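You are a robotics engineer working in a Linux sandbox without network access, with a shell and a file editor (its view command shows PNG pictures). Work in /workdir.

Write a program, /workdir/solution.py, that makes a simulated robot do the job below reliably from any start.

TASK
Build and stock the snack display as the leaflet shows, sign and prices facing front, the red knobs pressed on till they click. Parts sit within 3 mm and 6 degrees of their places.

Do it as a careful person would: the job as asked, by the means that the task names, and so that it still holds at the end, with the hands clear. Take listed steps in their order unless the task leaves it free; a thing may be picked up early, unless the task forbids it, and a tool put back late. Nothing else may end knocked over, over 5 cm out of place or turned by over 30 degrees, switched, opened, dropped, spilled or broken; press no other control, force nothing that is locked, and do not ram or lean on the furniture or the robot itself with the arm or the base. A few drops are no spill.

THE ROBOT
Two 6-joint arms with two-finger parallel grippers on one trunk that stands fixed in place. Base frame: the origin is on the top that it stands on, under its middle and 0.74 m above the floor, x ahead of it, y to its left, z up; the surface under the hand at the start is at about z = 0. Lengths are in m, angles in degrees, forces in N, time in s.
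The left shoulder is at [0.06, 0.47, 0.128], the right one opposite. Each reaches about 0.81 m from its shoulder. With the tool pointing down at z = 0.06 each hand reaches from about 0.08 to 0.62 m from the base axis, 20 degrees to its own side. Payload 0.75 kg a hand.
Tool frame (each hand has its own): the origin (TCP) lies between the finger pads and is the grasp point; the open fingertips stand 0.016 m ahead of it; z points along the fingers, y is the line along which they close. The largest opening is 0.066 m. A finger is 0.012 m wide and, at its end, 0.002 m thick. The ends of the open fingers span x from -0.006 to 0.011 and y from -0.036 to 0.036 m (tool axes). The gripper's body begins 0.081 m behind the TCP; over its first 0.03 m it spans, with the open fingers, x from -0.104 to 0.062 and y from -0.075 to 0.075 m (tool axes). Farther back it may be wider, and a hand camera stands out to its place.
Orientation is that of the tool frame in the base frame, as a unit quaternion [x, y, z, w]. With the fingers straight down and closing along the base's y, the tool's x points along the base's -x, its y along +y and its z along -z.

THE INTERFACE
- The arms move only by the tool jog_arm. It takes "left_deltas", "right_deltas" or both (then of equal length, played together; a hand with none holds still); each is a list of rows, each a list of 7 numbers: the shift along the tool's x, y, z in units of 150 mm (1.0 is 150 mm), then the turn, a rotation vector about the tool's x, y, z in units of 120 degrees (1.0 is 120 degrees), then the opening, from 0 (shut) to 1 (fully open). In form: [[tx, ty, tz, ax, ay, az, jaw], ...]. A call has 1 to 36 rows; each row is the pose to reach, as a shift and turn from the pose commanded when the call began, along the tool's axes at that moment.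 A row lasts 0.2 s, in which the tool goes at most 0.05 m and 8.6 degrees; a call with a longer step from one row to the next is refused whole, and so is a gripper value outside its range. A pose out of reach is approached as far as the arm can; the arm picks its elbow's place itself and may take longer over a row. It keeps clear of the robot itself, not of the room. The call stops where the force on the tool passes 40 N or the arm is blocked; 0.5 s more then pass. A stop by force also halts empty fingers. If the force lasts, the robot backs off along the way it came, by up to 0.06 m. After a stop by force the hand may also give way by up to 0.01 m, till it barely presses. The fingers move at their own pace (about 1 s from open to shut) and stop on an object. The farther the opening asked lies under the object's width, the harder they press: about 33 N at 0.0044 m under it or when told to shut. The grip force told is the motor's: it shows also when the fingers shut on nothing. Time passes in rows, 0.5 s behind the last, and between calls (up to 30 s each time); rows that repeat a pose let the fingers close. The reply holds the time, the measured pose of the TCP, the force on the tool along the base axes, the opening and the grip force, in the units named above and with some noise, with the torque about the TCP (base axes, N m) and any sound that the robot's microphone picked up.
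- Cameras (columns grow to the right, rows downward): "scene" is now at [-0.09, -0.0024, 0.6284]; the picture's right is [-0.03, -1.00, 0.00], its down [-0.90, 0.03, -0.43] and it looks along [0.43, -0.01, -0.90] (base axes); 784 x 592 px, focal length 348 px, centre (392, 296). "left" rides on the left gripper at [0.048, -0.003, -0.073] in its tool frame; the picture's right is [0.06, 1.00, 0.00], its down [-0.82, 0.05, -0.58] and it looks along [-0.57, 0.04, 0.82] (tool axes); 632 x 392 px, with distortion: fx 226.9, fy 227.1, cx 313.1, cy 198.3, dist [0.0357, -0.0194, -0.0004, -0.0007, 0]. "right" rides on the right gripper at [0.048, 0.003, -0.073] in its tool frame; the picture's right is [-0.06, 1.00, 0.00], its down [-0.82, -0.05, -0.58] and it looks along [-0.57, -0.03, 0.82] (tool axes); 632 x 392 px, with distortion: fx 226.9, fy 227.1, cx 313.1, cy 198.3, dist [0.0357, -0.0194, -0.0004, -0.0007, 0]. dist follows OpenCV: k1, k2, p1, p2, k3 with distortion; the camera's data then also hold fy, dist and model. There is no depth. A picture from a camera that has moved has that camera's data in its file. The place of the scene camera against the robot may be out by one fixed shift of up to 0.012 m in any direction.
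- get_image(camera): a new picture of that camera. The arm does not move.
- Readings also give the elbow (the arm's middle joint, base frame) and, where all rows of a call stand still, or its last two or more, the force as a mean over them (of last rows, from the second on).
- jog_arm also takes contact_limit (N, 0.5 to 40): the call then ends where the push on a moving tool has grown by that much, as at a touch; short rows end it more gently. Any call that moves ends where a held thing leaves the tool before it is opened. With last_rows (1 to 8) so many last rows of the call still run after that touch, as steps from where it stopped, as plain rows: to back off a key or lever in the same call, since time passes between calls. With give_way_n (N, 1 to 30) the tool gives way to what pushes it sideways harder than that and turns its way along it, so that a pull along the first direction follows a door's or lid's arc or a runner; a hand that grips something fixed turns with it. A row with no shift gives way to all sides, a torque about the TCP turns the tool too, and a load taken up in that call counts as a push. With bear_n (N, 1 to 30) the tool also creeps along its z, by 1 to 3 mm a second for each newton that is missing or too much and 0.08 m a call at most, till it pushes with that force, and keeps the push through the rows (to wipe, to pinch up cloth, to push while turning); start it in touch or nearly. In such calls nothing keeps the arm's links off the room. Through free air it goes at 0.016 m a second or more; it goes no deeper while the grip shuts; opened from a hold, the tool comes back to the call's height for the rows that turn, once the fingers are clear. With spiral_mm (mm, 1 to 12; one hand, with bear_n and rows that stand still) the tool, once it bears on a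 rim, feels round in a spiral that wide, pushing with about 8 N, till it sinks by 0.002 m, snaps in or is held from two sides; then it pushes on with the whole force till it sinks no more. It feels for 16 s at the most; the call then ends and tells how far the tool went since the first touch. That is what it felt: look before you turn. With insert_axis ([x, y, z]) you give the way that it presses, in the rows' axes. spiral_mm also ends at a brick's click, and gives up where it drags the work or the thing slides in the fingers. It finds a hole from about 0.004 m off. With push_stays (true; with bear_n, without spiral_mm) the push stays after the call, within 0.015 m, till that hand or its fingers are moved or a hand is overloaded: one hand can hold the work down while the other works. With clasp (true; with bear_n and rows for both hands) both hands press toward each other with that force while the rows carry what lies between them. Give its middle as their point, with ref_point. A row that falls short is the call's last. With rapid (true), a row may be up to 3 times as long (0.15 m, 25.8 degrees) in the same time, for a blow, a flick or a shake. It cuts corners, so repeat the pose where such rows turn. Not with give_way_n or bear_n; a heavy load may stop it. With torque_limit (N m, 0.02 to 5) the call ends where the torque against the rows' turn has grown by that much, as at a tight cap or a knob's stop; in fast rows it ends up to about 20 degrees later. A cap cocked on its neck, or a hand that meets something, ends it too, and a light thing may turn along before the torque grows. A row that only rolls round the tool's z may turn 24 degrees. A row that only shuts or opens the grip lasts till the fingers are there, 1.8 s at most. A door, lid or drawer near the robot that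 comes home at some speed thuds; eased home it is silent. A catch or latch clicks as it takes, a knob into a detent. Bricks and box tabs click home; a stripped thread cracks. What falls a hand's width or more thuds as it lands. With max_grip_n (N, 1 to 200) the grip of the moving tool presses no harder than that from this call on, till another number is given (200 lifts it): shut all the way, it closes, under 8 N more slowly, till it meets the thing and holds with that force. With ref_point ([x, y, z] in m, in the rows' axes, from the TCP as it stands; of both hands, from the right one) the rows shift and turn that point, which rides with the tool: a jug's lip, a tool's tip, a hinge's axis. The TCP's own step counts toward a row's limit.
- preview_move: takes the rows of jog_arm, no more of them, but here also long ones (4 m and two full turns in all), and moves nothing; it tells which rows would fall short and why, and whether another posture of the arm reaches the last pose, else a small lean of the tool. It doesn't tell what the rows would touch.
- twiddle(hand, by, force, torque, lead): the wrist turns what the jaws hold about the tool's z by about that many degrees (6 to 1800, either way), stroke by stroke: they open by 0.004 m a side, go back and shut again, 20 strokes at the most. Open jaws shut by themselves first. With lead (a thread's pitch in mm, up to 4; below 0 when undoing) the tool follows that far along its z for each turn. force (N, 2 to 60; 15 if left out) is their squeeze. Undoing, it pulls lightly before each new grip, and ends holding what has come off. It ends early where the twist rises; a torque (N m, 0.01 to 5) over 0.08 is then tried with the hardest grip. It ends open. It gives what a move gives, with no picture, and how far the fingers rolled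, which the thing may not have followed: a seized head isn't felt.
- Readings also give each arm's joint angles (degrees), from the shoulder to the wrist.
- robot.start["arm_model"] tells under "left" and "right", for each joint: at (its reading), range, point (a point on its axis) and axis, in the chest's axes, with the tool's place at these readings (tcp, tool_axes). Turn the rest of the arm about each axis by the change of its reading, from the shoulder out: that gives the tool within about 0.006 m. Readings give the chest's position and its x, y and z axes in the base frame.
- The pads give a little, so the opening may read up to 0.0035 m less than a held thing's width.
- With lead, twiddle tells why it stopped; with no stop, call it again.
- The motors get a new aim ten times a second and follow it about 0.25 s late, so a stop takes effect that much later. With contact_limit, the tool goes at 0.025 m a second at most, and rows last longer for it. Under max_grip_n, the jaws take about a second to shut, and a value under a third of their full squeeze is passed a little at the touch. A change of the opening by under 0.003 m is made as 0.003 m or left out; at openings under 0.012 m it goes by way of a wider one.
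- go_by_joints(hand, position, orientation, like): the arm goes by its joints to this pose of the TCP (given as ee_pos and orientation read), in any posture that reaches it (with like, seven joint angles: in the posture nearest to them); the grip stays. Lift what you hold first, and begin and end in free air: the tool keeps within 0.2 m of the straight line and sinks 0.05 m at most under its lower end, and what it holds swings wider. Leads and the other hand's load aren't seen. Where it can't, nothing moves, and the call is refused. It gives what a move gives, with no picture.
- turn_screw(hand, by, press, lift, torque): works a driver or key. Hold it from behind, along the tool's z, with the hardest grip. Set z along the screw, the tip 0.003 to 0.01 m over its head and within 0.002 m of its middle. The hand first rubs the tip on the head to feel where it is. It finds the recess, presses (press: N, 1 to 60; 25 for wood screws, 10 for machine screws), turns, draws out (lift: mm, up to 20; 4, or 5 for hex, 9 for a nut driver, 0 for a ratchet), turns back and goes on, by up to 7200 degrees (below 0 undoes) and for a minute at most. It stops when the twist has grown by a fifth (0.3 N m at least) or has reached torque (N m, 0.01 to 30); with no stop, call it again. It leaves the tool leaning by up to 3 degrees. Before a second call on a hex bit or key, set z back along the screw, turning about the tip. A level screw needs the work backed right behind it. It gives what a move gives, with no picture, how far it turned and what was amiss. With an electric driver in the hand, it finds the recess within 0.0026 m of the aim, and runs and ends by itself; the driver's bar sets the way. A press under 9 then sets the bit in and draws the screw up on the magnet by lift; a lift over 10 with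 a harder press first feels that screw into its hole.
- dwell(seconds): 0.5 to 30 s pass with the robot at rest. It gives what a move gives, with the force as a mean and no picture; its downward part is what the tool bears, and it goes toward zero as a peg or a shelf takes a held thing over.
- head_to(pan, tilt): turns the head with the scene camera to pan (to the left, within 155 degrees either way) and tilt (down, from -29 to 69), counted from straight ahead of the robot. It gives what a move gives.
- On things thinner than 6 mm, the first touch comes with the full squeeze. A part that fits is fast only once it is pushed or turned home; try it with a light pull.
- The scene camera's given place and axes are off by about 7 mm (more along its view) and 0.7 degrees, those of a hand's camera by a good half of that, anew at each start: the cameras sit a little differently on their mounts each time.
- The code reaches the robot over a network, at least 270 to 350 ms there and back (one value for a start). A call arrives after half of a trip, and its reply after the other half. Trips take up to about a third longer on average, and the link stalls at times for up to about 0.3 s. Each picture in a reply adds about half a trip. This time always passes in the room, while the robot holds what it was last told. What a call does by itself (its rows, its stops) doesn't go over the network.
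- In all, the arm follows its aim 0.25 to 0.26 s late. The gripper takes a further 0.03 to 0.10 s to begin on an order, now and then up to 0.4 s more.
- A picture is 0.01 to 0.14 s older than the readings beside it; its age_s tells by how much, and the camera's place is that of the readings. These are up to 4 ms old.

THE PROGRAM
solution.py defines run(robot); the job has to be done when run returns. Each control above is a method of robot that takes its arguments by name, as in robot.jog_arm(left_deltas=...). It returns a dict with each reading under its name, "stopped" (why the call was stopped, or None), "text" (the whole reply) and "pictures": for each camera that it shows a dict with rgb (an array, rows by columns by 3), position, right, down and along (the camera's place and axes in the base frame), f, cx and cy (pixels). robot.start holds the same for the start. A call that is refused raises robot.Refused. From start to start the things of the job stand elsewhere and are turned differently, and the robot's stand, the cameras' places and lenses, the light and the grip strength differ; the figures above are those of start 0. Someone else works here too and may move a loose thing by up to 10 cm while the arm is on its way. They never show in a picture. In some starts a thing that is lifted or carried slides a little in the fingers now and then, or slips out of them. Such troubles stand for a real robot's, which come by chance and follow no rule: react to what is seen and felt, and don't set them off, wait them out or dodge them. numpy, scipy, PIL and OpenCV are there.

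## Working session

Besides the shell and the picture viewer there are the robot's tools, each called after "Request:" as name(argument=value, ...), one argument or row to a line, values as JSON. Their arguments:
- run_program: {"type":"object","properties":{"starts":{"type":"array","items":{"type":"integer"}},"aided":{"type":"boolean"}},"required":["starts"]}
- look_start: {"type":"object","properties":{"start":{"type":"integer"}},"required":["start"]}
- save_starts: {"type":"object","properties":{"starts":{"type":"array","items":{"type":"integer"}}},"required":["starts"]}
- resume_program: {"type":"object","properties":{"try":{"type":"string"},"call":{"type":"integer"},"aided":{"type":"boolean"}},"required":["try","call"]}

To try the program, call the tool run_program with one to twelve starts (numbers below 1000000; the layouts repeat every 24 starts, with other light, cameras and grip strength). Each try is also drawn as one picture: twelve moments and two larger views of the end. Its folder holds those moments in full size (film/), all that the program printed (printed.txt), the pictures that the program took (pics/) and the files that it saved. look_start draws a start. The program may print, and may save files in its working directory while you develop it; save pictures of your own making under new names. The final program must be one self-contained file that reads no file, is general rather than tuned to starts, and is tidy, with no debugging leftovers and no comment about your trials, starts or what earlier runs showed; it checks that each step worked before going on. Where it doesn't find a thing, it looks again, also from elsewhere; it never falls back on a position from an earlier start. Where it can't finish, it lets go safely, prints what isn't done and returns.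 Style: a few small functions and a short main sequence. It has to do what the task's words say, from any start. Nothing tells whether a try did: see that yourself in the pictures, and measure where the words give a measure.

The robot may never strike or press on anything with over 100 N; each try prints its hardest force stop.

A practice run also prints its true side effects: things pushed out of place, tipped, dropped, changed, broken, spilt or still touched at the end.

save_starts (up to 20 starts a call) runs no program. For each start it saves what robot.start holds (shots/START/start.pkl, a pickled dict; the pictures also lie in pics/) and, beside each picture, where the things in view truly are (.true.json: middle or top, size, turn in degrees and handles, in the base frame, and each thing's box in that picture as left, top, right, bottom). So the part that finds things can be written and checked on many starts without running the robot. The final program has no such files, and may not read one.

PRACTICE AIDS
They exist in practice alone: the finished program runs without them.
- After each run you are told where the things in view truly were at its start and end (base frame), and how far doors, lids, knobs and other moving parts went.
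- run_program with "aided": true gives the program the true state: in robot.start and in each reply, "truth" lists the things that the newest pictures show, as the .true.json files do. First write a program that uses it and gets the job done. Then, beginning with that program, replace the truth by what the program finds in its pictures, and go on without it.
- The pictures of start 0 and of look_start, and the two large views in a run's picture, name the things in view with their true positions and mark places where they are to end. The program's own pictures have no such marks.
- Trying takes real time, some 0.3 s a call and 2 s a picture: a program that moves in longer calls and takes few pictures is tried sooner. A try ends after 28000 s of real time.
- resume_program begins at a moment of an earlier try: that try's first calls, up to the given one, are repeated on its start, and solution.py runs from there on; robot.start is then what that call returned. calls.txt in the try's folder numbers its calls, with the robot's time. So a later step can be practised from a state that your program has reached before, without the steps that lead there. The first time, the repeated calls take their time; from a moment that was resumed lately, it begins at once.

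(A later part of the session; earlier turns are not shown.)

Request:
run_program(
  starts=[108,109,110,111,112,113,114,115,116,117,118,119],
)

```text
start 108: the program ran to its end; ended at 1390 s after 681 calls; force stops 0; side effects: none; picture: runs/036_start108/film.png
truly, at the start (base frame, m): display plinth middle [0.282, -0.048, 0.018], turned -19.0 degrees; riser middle [0.152, 0.32, 0.027], turned -110.0 degrees; bag shelf middle [0.321, 0.294, 0.012], turned -93.0 degrees; pink mini bag middle [0.33, -0.409, 0.04], turned -113.0 degrees; green mini bag middle [0.4, -0.52, 0.04], turned -20.0 degrees; blue mini bag middle [0.273, -0.362, 0.04], turned -79.0 degrees; sign mast middle [0.474, -0.213, 0.104], turned -95.0 degrees; riser middle [0.528, -0.059, 0.027], turned 92.0 degrees; bag shelf middle [0.436, 0.244, 0.012], turned -86.0 degrees; pink mini bag middle [0.134, -0.27, 0.04], turned -66.0 degrees; green mini bag middle [0.51, 0.115, 0.04], turned 21.0 degrees; blue mini bag middle [0.344, -0.238, 0.04], turned 133.0 degrees; sign mast middle [0.375, -0.333, 0.104], turned -117.0 degrees; header sign middle [0.594, 0.314, 0.028], turned -56.0 degrees; pink price tag middle [0.465, -0.425, 0.016], turned -146.0 degrees; green price tag middle [0.455, -0.344, 0.016], turned -114.0 degrees
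truly, at the end (base frame, m): display plinth middle [0.282, -0.048, 0.018], turned -19.0 degrees; riser middle [0.392, -0.06, 0.049], turned 62.0 degrees; bag shelf middle [0.27, -0.082, 0.034], turned 161.0 degrees; pink mini bag middle [0.226, -0.003, 0.11], turned 162.0 degrees; green mini bag middle [0.289, -0.025, 0.11], turned 161.0 degrees; blue mini bag middle [0.332, -0.103, 0.07], turned 161.0 degrees; sign mast middle [0.215, 0.058, 0.114], turned 63.0 degrees; riser middle [0.188, 0.011, 0.049], turned 148.0 degrees; bag shelf middle [0.29, -0.024, 0.074], turned 161.0 degrees; pink mini bag middle [0.208, -0.061, 0.07], turned 161.0 degrees; green mini bag middle [0.269, -0.081, 0.07], turned -19.0 degrees; blue mini bag middle [0.352, -0.045, 0.11], turned 161.0 degrees; sign mast middle [0.401, -0.006, 0.114], turned -127.0 degrees; header sign middle [0.308, 0.026, 0.178], turned -19.0 degrees; pink price tag middle [0.193, -0.104, 0.026], turned -19.0 degrees; green price tag middle [0.256, -0.125, 0.026], turned -19.0 degrees
The display is built and stocked.

start 109: the program ran to its end; ended at 2457 s after 1172 calls; force stops 0; side effects: none; picture: runs/036_start109/film.png
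truly, at the start (base frame, m): display plinth middle [0.347, 0.038, 0.018], turned 171.0 degrees; riser middle [0.167, -0.073, 0.027], turned 96.0 degrees; bag shelf middle [0.333, 0.464, 0.012], turned 87.0 degrees; pink mini bag middle [0.22, -0.135, 0.04], turned 127.0 degrees; green mini bag middle [0.279, -0.266, 0.04], turned 108.0 degrees; blue mini bag middle [0.363, -0.238, 0.04], turned -86.0 degrees; sign mast middle [0.466, -0.131, 0.104], turned -92.0 degrees; riser middle [0.638, 0.112, 0.027], turned 47.0 degrees; bag shelf middle [0.412, 0.219, 0.012], turned -3.0 degrees; pink mini bag middle [0.421, -0.352, 0.04], turned -146.0 degrees; green mini bag middle [0.105, -0.076, 0.04], turned 55.0 degrees; blue mini bag middle [0.333, -0.127, 0.04], turned -67.0 degrees; sign mast middle [0.488, -0.192, 0.104], turned -90.0 degrees; header sign middle [0.509, 0.363, 0.028], turned 44.0 degrees; pink price tag middle [0.199, -0.375, 0.016], turned -97.0 degrees; green price tag middle [0.413, -0.293, 0.016], turned 82.0 degrees
truly, at the end (base frame, m): display plinth middle [0.347, 0.038, 0.018], turned 171.0 degrees; riser middle [0.45, -0.002, 0.049], turned 153.0 degrees; bag shelf middle [0.343, 0.014, 0.074], turned 172.0 degrees; pink mini bag middle [0.409, 0.005, 0.11], turned 172.0 degrees; green mini bag middle [0.351, 0.074, 0.07], turned -8.0 degrees; blue mini bag middle [0.277, 0.024, 0.11], turned -8.0 degrees; sign mast middle [0.432, -0.053, 0.114], turned -61.0 degrees; riser middle [0.237, 0.03, 0.049], turned -35.0 degrees; bag shelf middle [0.352, 0.074, 0.034], turned -8.0 degrees; pink mini bag middle [0.416, 0.065, 0.07], turned -7.0 degrees; green mini bag middle [0.344, 0.014, 0.11], turned 172.0 degrees; blue mini bag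 middle [0.286, 0.083, 0.07], turned -8.0 degrees; sign mast middle [0.238, -0.025, 0.114], turned -41.0 degrees; header sign middle [0.335, -0.039, 0.178], turned 172.0 degrees; pink price tag middle [0.424, 0.11, 0.026], turned 172.0 degrees; green price tag middle [0.359, 0.119, 0.026], turned 171.0 degrees
Trouble: the mast does not go in
Trouble: the shelf has slipped out of the fingers
Trouble: the blue bag has shifted in the fingers
Trouble: the right arm cannot reach that far
The display is built and stocked.

start 110: the program ran to its end; ended at 1486 s after 715 calls; force stops 0; side effects: none; picture: runs/036_start110/film.png
truly, at the start (base frame, m): display plinth middle [0.383, -0.002, 0.018], turned -96.0 degrees; riser middle [0.219, 0.5, 0.027], turned 169.0 degrees; bag shelf middle [0.302, 0.326, 0.012], turned -90.0 degrees; pink mini bag middle [0.328, -0.3, 0.04], turned 20.0 degrees; green mini bag middle [0.162, -0.245, 0.04], turned -14.0 degrees; blue mini bag middle [0.207, -0.019, 0.04], turned 89.0 degrees; sign mast middle [0.559, -0.061, 0.104], turned -87.0 degrees; riser middle [0.146, 0.016, 0.027], turned 88.0 degrees; bag shelf middle [0.376, 0.282, 0.012], turned 81.0 degrees; pink mini bag middle [0.165, -0.32, 0.04], turned 158.0 degrees; green mini bag middle [0.211, 0.064, 0.04], turned 93.0 degrees; blue mini bag middle [0.41, -0.225, 0.04], turned 128.0 degrees; sign mast middle [0.352, -0.247, 0.104], turned -109.0 degrees; header sign middle [0.526, 0.277, 0.028], turned -130.0 degrees; pink price tag middle [0.238, -0.114, 0.016], turned -103.0 degrees; green price tag middle [0.171, 0.146, 0.016], turned 158.0 degrees
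truly, at the end (base frame, m): display plinth middle [0.383, -0.002, 0.018], turned -96.0 degrees; riser middle [0.418, 0.103, 0.049], turned -2.0 degrees; bag shelf middle [0.406, -0.005, 0.074], turned 84.0 degrees; pink mini bag middle [0.412, 0.06, 0.11], turned 84.0 degrees; green mini bag middle [0.347, 0.003, 0.07], turned 84.0 degrees; blue mini bag middle [0.398, -0.07, 0.11], turned -96.0 degrees; sign mast middle [0.471, 0.088, 0.114], turned -42.0 degrees; riser middle [0.395, -0.112, 0.049], turned -128.0 degrees; bag shelf middle [0.347, 0.002, 0.034], turned 84.0 degrees; pink mini bag middle [0.353, 0.067, 0.07], turned -97.0 degrees; green mini bag middle [0.405, -0.005, 0.11], turned -96.0 degrees; blue mini bag middle [0.34, -0.062, 0.07], turned -96.0 degrees; sign mast middle [0.45, -0.107, 0.114], turned -122.0 degrees; header sign middle [0.461, -0.01, 0.178], turned -96.0 degrees; pink price tag middle [0.308, 0.073, 0.026], turned -96.0 degrees; green price tag middle [0.301, 0.006, 0.026], turned -96.0 degrees
Trouble: the shelf is not where it was
The display is built and stocked.

start 111: the program ran to its end; ended at 1301 s after 622 calls; force stops 0; side effects: none; picture: runs/036_start111/film.png
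truly, at the start (base frame, m): display plinth middle [0.436, -0.007, 0.018], turned 0.0 degrees; riser middle [0.104, 0.145, 0.027], turned 114.0 degrees; bag shelf middle [0.309, 0.281, 0.012], turned 90.0 degrees; pink mini bag middle [0.157, -0.135, 0.04], turned 77.0 degrees; green mini bag middle [0.208, -0.432, 0.04], turned -130.0 degrees; blue mini bag middle [0.417, -0.315, 0.04], turned 48.0 degrees; sign mast middle [0.432, -0.252, 0.104], turned -108.0 degrees; riser middle [0.186, 0.162, 0.027], turned -110.0 degrees; bag shelf middle [0.375, 0.274, 0.012], turned -94.0 degrees; pink mini bag middle [0.447, -0.498, 0.04], turned -118.0 degrees; green mini bag middle [0.329, -0.514, 0.04], turned -153.0 degrees; blue mini bag middle [0.331, -0.36, 0.04], turned -9.0 degrees; sign mast middle [0.472, -0.197, 0.104], turned -71.0 degrees; header sign middle [0.573, 0.255, 0.028], turned 37.0 degrees; pink price tag middle [0.159, -0.261, 0.016], turned 58.0 degrees; green price tag middle [0.355, -0.248, 0.016], turned -22.0 degrees
truly, at the end (base frame, m): display plinth middle [0.436, -0.007, 0.018], turned 0.0 degrees; riser middle [0.545, 0.017, 0.049], turned 29.0 degrees; bag shelf middle [0.438, 0.017, 0.074], turned 0.0 degrees; pink mini bag middle [0.371, 0.018, 0.11], turned 0.0 degrees; green mini bag middle [0.436, -0.043, 0.07], turned 180.0 degrees; blue mini bag middle [0.504, 0.017, 0.11], turned 180.0 degrees; sign mast middle [0.339, 0.071, 0.114], turned -110.0 degrees; riser middle [0.329, 0.017, 0.049], turned 85.0 degrees; bag shelf middle [0.437, -0.043, 0.034], turned 0.0 degrees; pink mini bag middle [0.37, -0.042, 0.07], turned 0.0 degrees; green mini bag middle [0.438, 0.017, 0.11], turned -179.0 degrees; blue mini bag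 middle [0.502, -0.043, 0.07], turned 180.0 degrees; sign mast middle [0.534, 0.07, 0.114], turned 27.0 degrees; header sign middle [0.437, 0.071, 0.178], turned 0.0 degrees; pink price tag middle [0.37, -0.088, 0.026], turned 0.0 degrees; green price tag middle [0.436, -0.089, 0.026], turned 0.0 degrees
The display is built and stocked.

start 112: the program ran to its end; ended at 1449 s after 715 calls; force stops 1, the hardest at 52 N; side effects: none; picture: runs/036_start112/film.png
truly, at the start (base frame, m): display plinth middle [0.4, -0.055, 0.018], turned -89.0 degrees; riser middle [0.348, 0.168, 0.027], turned 100.0 degrees; bag shelf middle [0.124, 0.226, 0.012], turned -98.0 degrees; pink mini bag middle [0.476, -0.415, 0.04], turned -161.0 degrees; green mini bag middle [0.377, -0.418, 0.04], turned 30.0 degrees; blue mini bag middle [0.246, -0.13, 0.04], turned 7.0 degrees; sign mast middle [0.444, -0.22, 0.104], turned -92.0 degrees; riser middle [0.294, 0.152, 0.027], turned 40.0 degrees; bag shelf middle [0.336, 0.361, 0.012], turned -96.0 degrees; pink mini bag middle [0.255, -0.223, 0.04], turned 65.0 degrees; green mini bag middle [0.561, -0.007, 0.04], turned 4.0 degrees; blue mini bag middle [0.2, -0.324, 0.04], turned 158.0 degrees; sign mast middle [0.444, -0.275, 0.104], turned -126.0 degrees; header sign middle [0.45, 0.236, 0.028], turned 95.0 degrees; pink price tag middle [0.315, -0.5, 0.016], turned 135.0 degrees; green price tag middle [0.217, -0.026, 0.016], turned -2.0 degrees
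truly, at the end (base frame, m): display plinth middle [0.4, -0.055, 0.018], turned -89.0 degrees; riser middle [0.423, 0.053, 0.049], turned -115.0 degrees; bag shelf middle [0.424, -0.055, 0.074], turned 91.0 degrees; pink mini bag middle [0.423, 0.011, 0.11], turned -90.0 degrees; green mini bag middle [0.424, -0.056, 0.11], turned -89.0 degrees; blue mini bag middle [0.425, -0.121, 0.11], turned -89.0 degrees; sign mast middle [0.477, 0.044, 0.114], turned 37.0 degrees; riser middle [0.425, -0.163, 0.049], turned -93.0 degrees; bag shelf middle [0.364, -0.056, 0.034], turned 91.0 degrees; pink mini bag middle [0.363, 0.01, 0.07], turned -89.0 degrees; green mini bag middle [0.364, -0.055, 0.07], turned -89.0 degrees; blue mini bag middle [0.366, -0.122, 0.07], turned -90.0 degrees; sign mast middle [0.48, -0.152, 0.114], turned -101.0 degrees; header sign middle [0.478, -0.054, 0.178], turned -89.0 degrees; pink price tag middle [0.318, 0.01, 0.026], turned -89.0 degrees; green price tag middle [0.318, -0.056, 0.026], turned -89.0 degrees
Trouble: the left arm fell short (stopped in row 5 (left hand): the force on the tool passed its limit at 52 N (the readings are from after the stop); the commanded pose is now the measured one)
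The display is built and stocked.

start 113: the program ran to its end; ended at 1809 s after 893 calls; force stops 0; side effects: none; picture: runs/036_start113/film.png
truly, at the start (base frame, m): display plinth middle [0.396, 0.077, 0.018], turned -85.0 degrees; riser middle [0.201, 0.294, 0.027], turned 59.0 degrees; bag shelf middle [0.323, 0.47, 0.012], turned 74.0 degrees; pink mini bag middle [0.258, -0.29, 0.04], turned -139.0 degrees; green mini bag middle [0.368, -0.434, 0.04], turned 128.0 degrees; blue mini bag middle [0.081, -0.247, 0.04], turned -67.0 degrees; sign mast middle [0.421, -0.19, 0.104], turned -62.0 degrees; riser middle [0.107, 0.096, 0.027], turned 78.0 degrees; bag shelf middle [0.428, 0.427, 0.012], turned 93.0 degrees; pink mini bag middle [0.587, 0.037, 0.04], turned -33.0 degrees; green mini bag middle [0.192, 0.006, 0.04], turned 141.0 degrees; blue mini bag middle [0.218, -0.144, 0.04], turned -144.0 degrees; sign mast middle [0.368, -0.219, 0.104], turned -91.0 degrees; header sign middle [0.583, 0.413, 0.028], turned 128.0 degrees; pink price tag middle [0.293, -0.21, 0.016], turned -168.0 degrees; green price tag middle [0.244, 0.102, 0.016], turned -134.0 degrees
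truly, at the end (base frame, m): display plinth middle [0.396, 0.077, 0.018], turned -85.0 degrees; riser middle [0.411, 0.187, 0.049], turned -61.0 degrees; bag shelf middle [0.42, 0.079, 0.074], turned -85.0 degrees; pink mini bag middle [0.354, 0.14, 0.07], turned 95.0 degrees; green mini bag middle [0.36, 0.074, 0.07], turned -85.0 degrees; blue mini bag middle [0.365, 0.007, 0.07], turned 95.0 degrees; sign mast middle [0.466, 0.181, 0.114], turned -105.0 degrees; riser middle [0.43, -0.028, 0.049], turned -158.0 degrees; bag shelf middle [0.36, 0.073, 0.034], turned -85.0 degrees; pink mini bag middle [0.414, 0.146, 0.11], turned 95.0 degrees; green mini bag middle [0.42, 0.079, 0.11], turned -85.0 degrees; blue mini bag middle [0.427, 0.013, 0.11], turned 95.0 degrees; sign mast middle [0.483, -0.014, 0.114], turned -116.0 degrees; header sign middle [0.474, 0.083, 0.178], turned -85.0 degrees; pink price tag middle [0.309, 0.135, 0.026], turned -86.0 degrees; green price tag middle [0.315, 0.07, 0.026], turned -85.0 degrees
Trouble: the knob is not where it was
Trouble: the knob does not go in
Trouble: the blue bag has shifted in the fingers
The display is built and stocked.

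start 114: the program ran to its end; ended at 1342 s after 639 calls; force stops 0; side effects: none; picture: runs/036_start114/film.png
truly, at the start (base frame, m): display plinth middle [0.38, 0.043, 0.018], turned -90.0 degrees; riser middle [0.289, 0.216, 0.027], turned 118.0 degrees; bag shelf middle [0.588, 0.192, 0.012], turned -106.0 degrees; pink mini bag middle [0.29, -0.183, 0.04], turned 26.0 degrees; green mini bag middle [0.057, -0.323, 0.04], turned -136.0 degrees; blue mini bag middle [0.368, -0.214, 0.04], turned 24.0 degrees; sign mast middle [0.485, -0.171, 0.104], turned -91.0 degrees; riser middle [0.105, 0.151, 0.027], turned -104.0 degrees; bag shelf middle [0.293, 0.576, 0.012], turned -12.0 degrees; pink mini bag middle [0.369, -0.289, 0.04], turned -87.0 degrees; green mini bag middle [0.197, 0.108, 0.04], turned -96.0 degrees; blue mini bag middle [0.468, -0.295, 0.04], turned 172.0 degrees; sign mast middle [0.435, -0.232, 0.104], turned -63.0 degrees; header sign middle [0.417, 0.344, 0.028], turned -153.0 degrees; pink price tag middle [0.362, -0.433, 0.016], turned 10.0 degrees; green price tag middle [0.21, -0.357, 0.016], turned 32.0 degrees
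truly, at the end (base frame, m): display plinth middle [0.38, 0.043, 0.018], turned -90.0 degrees; riser middle [0.405, 0.151, 0.049], turned -39.0 degrees; bag shelf middle [0.405, 0.043, 0.074], turned -90.0 degrees; pink mini bag middle [0.405, 0.11, 0.11], turned 89.0 degrees; green mini bag middle [0.343, 0.044, 0.07], turned -90.0 degrees; blue mini bag middle [0.404, -0.023, 0.11], turned 90.0 degrees; sign mast middle [0.459, -0.055, 0.114], turned 36.0 degrees; riser middle [0.405, -0.065, 0.049], turned 29.0 degrees; bag shelf middle [0.344, 0.043, 0.034], turned 90.0 degrees; pink mini bag middle [0.343, 0.109, 0.07], turned 90.0 degrees; green mini bag middle [0.404, 0.044, 0.11], turned 90.0 degrees; blue mini bag middle [0.344, -0.023, 0.07], turned 90.0 degrees; sign mast middle [0.459, 0.141, 0.114], turned -83.0 degrees; header sign middle [0.459, 0.042, 0.178], turned -90.0 degrees; pink price tag middle [0.299, 0.108, 0.026], turned -90.0 degrees; green price tag middle [0.299, 0.043, 0.026], turned -90.0 degrees
The display is built and stocked.

start 115: the program ran to its end; ended at 1366 s after 655 calls; force stops 0; side effects: none; picture: runs/036_start115/film.png
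truly, at the start (base frame, m): display plinth middle [0.398, 0.062, 0.018], turned -90.0 degrees; riser middle [0.575, 0.287, 0.027], turned -67.0 degrees; bag shelf middle [0.291, 0.332, 0.012], turned -90.0 degrees; pink mini bag middle [0.294, -0.133, 0.04], turned 4.0 degrees; green mini bag middle [0.335, -0.335, 0.04], turned -88.0 degrees; blue mini bag middle [0.194, -0.108, 0.04], turned 61.0 degrees; sign mast middle [0.381, -0.178, 0.104], turned -68.0 degrees; riser middle [0.248, 0.08, 0.027], turned -162.0 degrees; bag shelf middle [0.406, 0.358, 0.012], turned -94.0 degrees; pink mini bag middle [0.193, -0.217, 0.04], turned 76.0 degrees; green mini bag middle [0.242, -0.01, 0.04], turned 139.0 degrees; blue mini bag middle [0.173, -0.331, 0.04], turned 71.0 degrees; sign mast middle [0.499, -0.192, 0.104], turned -114.0 degrees; header sign middle [0.465, 0.367, 0.028], turned -91.0 degrees; pink price tag middle [0.401, -0.426, 0.016], turned 163.0 degrees; green price tag middle [0.403, -0.353, 0.016], turned -126.0 degrees
truly, at the end (base frame, m): display plinth middle [0.398, 0.062, 0.018], turned -90.0 degrees; riser middle [0.421, 0.17, 0.049], turned 48.0 degrees; bag shelf middle [0.421, 0.063, 0.074], turned 90.0 degrees; pink mini bag middle [0.42, 0.128, 0.11], turned 90.0 degrees; green mini bag middle [0.362, 0.062, 0.07], turned 90.0 degrees; blue mini bag middle [0.421, -0.004, 0.11], turned -89.0 degrees; sign mast middle [0.475, 0.161, 0.114], turned 28.0 degrees; riser middle [0.422, -0.045, 0.049], turned -19.0 degrees; bag shelf middle [0.361, 0.062, 0.034], turned 90.0 degrees; pink mini bag middle [0.36, 0.127, 0.07], turned 90.0 degrees; green mini bag middle [0.42, 0.062, 0.11], turned -90.0 degrees; blue mini bag middle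 [0.361, -0.004, 0.07], turned -90.0 degrees; sign mast middle [0.476, -0.035, 0.114], turned -97.0 degrees; header sign middle [0.475, 0.063, 0.178], turned -89.0 degrees; pink price tag middle [0.315, 0.128, 0.026], turned -90.0 degrees; green price tag middle [0.316, 0.062, 0.026], turned -90.0 degrees
The display is built and stocked.

start 116: the program ran to its end; ended at 1709 s after 795 calls; force stops 0; side effects: none; picture: runs/036_start116/film.png
truly, at the start (base frame, m): display plinth middle [0.321, 0.063, 0.018], turned 86.0 degrees; riser middle [0.271, 0.297, 0.027], turned 9.0 degrees; bag shelf middle [0.327, 0.399, 0.012], turned -88.0 degrees; pink mini bag middle [0.331, -0.273, 0.04], turned -30.0 degrees; green mini bag middle [0.101, -0.232, 0.04], turned -25.0 degrees; blue mini bag middle [0.345, -0.176, 0.04], turned 117.0 degrees; sign mast middle [0.473, -0.111, 0.104], turned -127.0 degrees; riser middle [0.224, 0.508, 0.027], turned 137.0 degrees; bag shelf middle [0.396, 0.365, 0.012], turned -91.0 degrees; pink mini bag middle [0.204, -0.335, 0.04], turned 95.0 degrees; green mini bag middle [0.518, 0.1, 0.04], turned -118.0 degrees; blue mini bag middle [0.251, -0.129, 0.04], turned -150.0 degrees; sign mast middle [0.445, -0.18, 0.104], turned -61.0 degrees; header sign middle [0.567, 0.277, 0.028], turned -19.0 degrees; pink price tag middle [0.32, -0.356, 0.016], turned -58.0 degrees; green price tag middle [0.169, -0.13, 0.016], turned -133.0 degrees
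truly, at the end (base frame, m): display plinth middle [0.321, 0.063, 0.018], turned 86.0 degrees; riser middle [0.289, -0.043, 0.049], turned 127.0 degrees; bag shelf middle [0.297, 0.064, 0.074], turned -95.0 degrees; pink mini bag middle [0.292, -0.002, 0.11], turned -94.0 degrees; green mini bag middle [0.357, 0.059, 0.07], turned -94.0 degrees; blue mini bag middle [0.303, 0.131, 0.11], turned -95.0 degrees; sign mast middle [0.235, -0.028, 0.114], turned -72.0 degrees; riser middle [0.305, 0.172, 0.049], turned 138.0 degrees; bag shelf middle [0.357, 0.06, 0.034], turned -94.0 degrees; pink mini bag middle [0.351, -0.007, 0.07], turned 86.0 degrees; green mini bag middle [0.298, 0.065, 0.11], turned 86.0 degrees; blue mini bag middle [0.361, 0.125, 0.07], turned 86.0 degrees; sign mast middle [0.251, 0.167, 0.114], turned 59.0 degrees; header sign middle [0.243, 0.069, 0.178], turned 85.0 degrees; pink price tag middle [0.398, -0.008, 0.026], turned 86.0 degrees; green price tag middle [0.374, 0.214, 0.007], turned 169.0 degrees
Trouble: the mast has slipped out of the fingers
Trouble: the right arm fell short (stopped in row 26 (right hand): the held thing left the tool; the commanded pose is now the measured one)
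Trouble: the blue bag does not go in
Trouble: the left arm cannot reach that far
Trouble: the green tag has slipped out of the fingers
Trouble: no hand can take the green tag any further
Trouble: no hand can take the green tag any further
Trouble: no hand can take the green tag any further
Trouble: no hand can take the green tag any further
Trouble: no hand can take the green tag any further
Trouble: no hand can take the green tag any further
Trouble: no hand can take the green tag any further
Trouble: no hand can take the green tag any further
Not in place: green tag, blue tag

start 117: the program ran to its end; ended at 1541 s after 716 calls; force stops 0; side effects: none; picture: runs/036_start117/film.png
truly, at the start (base frame, m): display plinth middle [0.391, 0.082, 0.018], turned -92.0 degrees; riser middle [0.238, 0.157, 0.027], turned -138.0 degrees; bag shelf middle [0.326, 0.378, 0.012], turned -85.0 degrees; pink mini bag middle [0.295, -0.121, 0.04], turned -92.0 degrees; green mini bag middle [0.138, -0.336, 0.04], turned -151.0 degrees; blue mini bag middle [0.429, -0.102, 0.04], turned -127.0 degrees; sign mast middle [0.382, -0.192, 0.104], turned -91.0 degrees; riser middle [0.15, 0.364, 0.027], turned 114.0 degrees; bag shelf middle [0.392, 0.358, 0.012], turned -90.0 degrees; pink mini bag middle [0.426, -0.235, 0.04], turned -6.0 degrees; green mini bag middle [0.209, -0.13, 0.04], turned 27.0 degrees; blue mini bag middle [0.561, 0.139, 0.04], turned 40.0 degrees; sign mast middle [0.479, -0.166, 0.104], turned -108.0 degrees; header sign middle [0.548, 0.384, 0.028], turned 4.0 degrees; pink price tag middle [0.124, -0.254, 0.016], turned 122.0 degrees; green price tag middle [0.13, -0.01, 0.016], turned -3.0 degrees
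truly, at the end (base frame, m): display plinth middle [0.391, 0.082, 0.018], turned -92.0 degrees; riser middle [0.419, 0.19, 0.049], turned -19.0 degrees; bag shelf middle [0.416, 0.082, 0.074], turned 88.0 degrees; pink mini bag middle [0.418, 0.148, 0.11], turned 88.0 degrees; green mini bag middle [0.355, 0.085, 0.07], turned -93.0 degrees; blue mini bag middle [0.353, 0.019, 0.07], turned 88.0 degrees; sign mast middle [0.472, 0.178, 0.114], turned 4.0 degrees; riser middle [0.412, -0.026, 0.049], turned -35.0 degrees; bag shelf middle [0.355, 0.084, 0.034], turned 88.0 degrees; pink mini bag middle [0.357, 0.15, 0.07], turned 88.0 degrees; green mini bag middle [0.416, 0.082, 0.11], turned -92.0 degrees; blue mini bag middle [0.414, 0.016, 0.11], turned 88.0 degrees; sign mast middle [0.466, -0.018, 0.114], turned -99.0 degrees; header sign middle [0.469, 0.079, 0.178], turned -92.0 degrees; pink price tag middle [0.312, 0.15, 0.026], turned -92.0 degrees; green price tag middle [0.31, 0.084, 0.026], turned -92.0 degrees
The display is built and stocked.

start 118: the program ran to its end; ended at 1960 s after 911 calls; force stops 0; side effects: none; picture: runs/036_start118/film.png
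truly, at the start (base frame, m): display plinth middle [0.377, 0.014, 0.018], turned 179.0 degrees; riser middle [0.337, 0.442, 0.027], turned 14.0 degrees; bag shelf middle [0.323, 0.288, 0.012], turned -90.0 degrees; pink mini bag middle [0.403, -0.508, 0.04], turned -107.0 degrees; green mini bag middle [0.46, -0.355, 0.04], turned -158.0 degrees; blue mini bag middle [0.574, -0.065, 0.04], turned 24.0 degrees; sign mast middle [0.365, -0.166, 0.104], turned -88.0 degrees; riser middle [0.146, 0.191, 0.027], turned -31.0 degrees; bag shelf middle [0.426, 0.287, 0.012], turned -87.0 degrees; pink mini bag middle [0.291, -0.165, 0.04], turned 3.0 degrees; green mini bag middle [0.215, -0.24, 0.04], turned 150.0 degrees; blue mini bag middle [0.182, -0.365, 0.04], turned 74.0 degrees; sign mast middle [0.45, -0.218, 0.104], turned -68.0 degrees; header sign middle [0.556, 0.258, 0.028], turned 100.0 degrees; pink price tag middle [0.432, -0.139, 0.016], turned 156.0 degrees; green price tag middle [0.203, -0.141, 0.016], turned -9.0 degrees
truly, at the end (base frame, m): display plinth middle [0.377, 0.014, 0.018], turned 179.0 degrees; bag shelf middle [0.377, -0.009, 0.074], turned -1.0 degrees; pink mini bag middle [0.442, -0.01, 0.11], turned 179.0 degrees; green mini bag middle [0.377, -0.009, 0.11], turned -1.0 degrees; blue mini bag middle [0.311, -0.007, 0.11], turned -1.0 degrees; sign mast middle [0.474, -0.066, 0.114], turned -82.0 degrees; riser middle [0.268, -0.007, 0.049], turned -7.0 degrees; bag shelf middle [0.378, 0.05, 0.034], turned -1.0 degrees; pink mini bag middle [0.445, 0.049, 0.07], turned 179.0 degrees; green mini bag middle [0.377, 0.051, 0.07], turned 179.0 degrees; blue mini bag middle [0.311, 0.051, 0.07], turned -1.0 degrees; sign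 mast middle [0.277, -0.062, 0.114], turned 111.0 degrees; header sign middle [0.376, -0.064, 0.178], turned 178.0 degrees; pink price tag middle [0.445, 0.094, 0.026], turned 178.0 degrees; green price tag middle [0.379, 0.096, 0.026], turned 179.0 degrees; blue price tag middle [0.313, 0.097, 0.026], turned 179.0 degrees
Trouble: the riser is not where it was
Trouble: the riser has shifted in the fingers
Trouble: the riser is not where it was
The display is built and stocked.

start 119: the program ran to its end; ended at 1757 s after 893 calls; force stops 0; side effects: none; picture: runs/036_start119/film.png
truly, at the start (base frame, m): display plinth middle [0.382, 0.058, 0.018], turned -90.0 degrees; riser middle [0.182, 0.048, 0.027], turned -175.0 degrees; bag shelf middle [0.323, 0.442, 0.012], turned -89.0 degrees; pink mini bag middle [0.131, -0.11, 0.04], turned 61.0 degrees; green mini bag middle [0.394, -0.221, 0.04], turned 61.0 degrees; blue mini bag middle [0.296, -0.122, 0.04], turned 71.0 degrees; sign mast middle [0.443, -0.118, 0.104], turned -111.0 degrees; riser middle [0.226, 0.17, 0.027], turned 11.0 degrees; bag shelf middle [0.415, 0.35, 0.012], turned -92.0 degrees; pink mini bag middle [0.168, -0.326, 0.04], turned -50.0 degrees; green mini bag middle [0.54, 0.155, 0.04], turned -98.0 degrees; blue mini bag middle [0.298, -0.428, 0.04], turned 86.0 degrees; sign mast middle [0.364, -0.155, 0.104], turned -117.0 degrees; header sign middle [0.515, 0.33, 0.028], turned -107.0 degrees; pink price tag middle [0.116, -0.222, 0.016], turned -79.0 degrees; green price tag middle [0.397, -0.373, 0.016], turned 56.0 degrees
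truly, at the end (base frame, m): display plinth middle [0.382, 0.058, 0.018], turned -90.0 degrees; riser middle [0.406, -0.05, 0.049], turned 34.0 degrees; bag shelf middle [0.405, 0.058, 0.074], turned 90.0 degrees; pink mini bag middle [0.405, 0.124, 0.11], turned -90.0 degrees; green mini bag middle [0.405, 0.058, 0.11], turned -90.0 degrees; blue mini bag middle [0.405, -0.008, 0.11], turned -90.0 degrees; sign mast middle [0.46, 0.156, 0.114], turned -113.0 degrees; riser middle [0.406, 0.166, 0.049], turned 145.0 degrees; bag shelf middle [0.346, 0.058, 0.034], turned 90.0 degrees; pink mini bag middle [0.345, 0.123, 0.07], turned 90.0 degrees; green mini bag middle [0.346, 0.058, 0.07], turned -90.0 degrees; blue mini bag middle [0.347, -0.007, 0.07], turned -90.0 degrees; sign mast middle [0.46, -0.04, 0.114], turned -138.0 degrees; header sign middle [0.461, 0.058, 0.178], turned -90.0 degrees; pink price tag middle [0.3, 0.124, 0.026], turned -90.0 degrees; green price tag middle [0.3, 0.058, 0.026], turned -90.0 degrees
Trouble: the green bag does not go in
Trouble: the green bag does not go in
The display is built and stocked.
```

```bash
cd /workdir; cat exp/ends.py; python exp/ends.py 036; ls -la v/a.jpg v/b.jpg
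```

```text
"""python exp/ends.py RUN: last hand picture and last scene picture (cropped) of each try -> v/a.jpg, v/b.jpg"""
import sys,glob,cv2,numpy as np
A,B=[],[]
for d in sorted(glob.glob('/workdir/runs/%s_start*'%sys.argv[1]),key=lambda d:int(d.split('start')[-1])):
    F=sorted(glob.glob(d+'/pics/*.png'),key=lambda f:int(f.split('/')[-1].split('_')[0])); n=d.split('start')[-1]
    h=cv2.imread([f for f in F if 'scene' not in f][-1])[:300,76:556].copy(); cv2.putText(h,n,(5,22),0,.8,(255,255,255),2); A.append(h)
    s=cv2.imread([f for f in F if 'scene' in f][-1]); hsv=cv2.cvtColor(s,cv2.COLOR_BGR2HSV)
    m=((hsv[...,0]>95)&(hsv[...,0]<120)|(hsv[...,0]>45)&(hsv[...,0]<75))&(hsv[...,1]>140)&(hsv[...,2]>50); m[:150]=0; m[430:]=0; m[:,:250]=0; m[:,540:]=0
    y,x=np.median(np.argwhere(m),0).astype(int); c=cv2.resize(s[y-90:y+70,x-80:x+80],(480,480),interpolation=cv2.INTER_CUBIC); cv2.putText(c,n,(5,22),0,.8,(255,255,255),2); B.append(c)
for L,o in ((A,'a'),(B,'b')):
    L+=[0*L[0]]*(-len(L)%4); cv2.imwrite('/workdir/v/%s.jpg'%o,np.vstack([np.hstack(L[k:k+4]) for k in range(0,len(L),4)]))
-rw-r--r-- 1 agent agent 455491 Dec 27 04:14 v/a.jpg
-rw-r--r-- 1 agent agent 682841 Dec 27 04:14 v/b.jpg
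```

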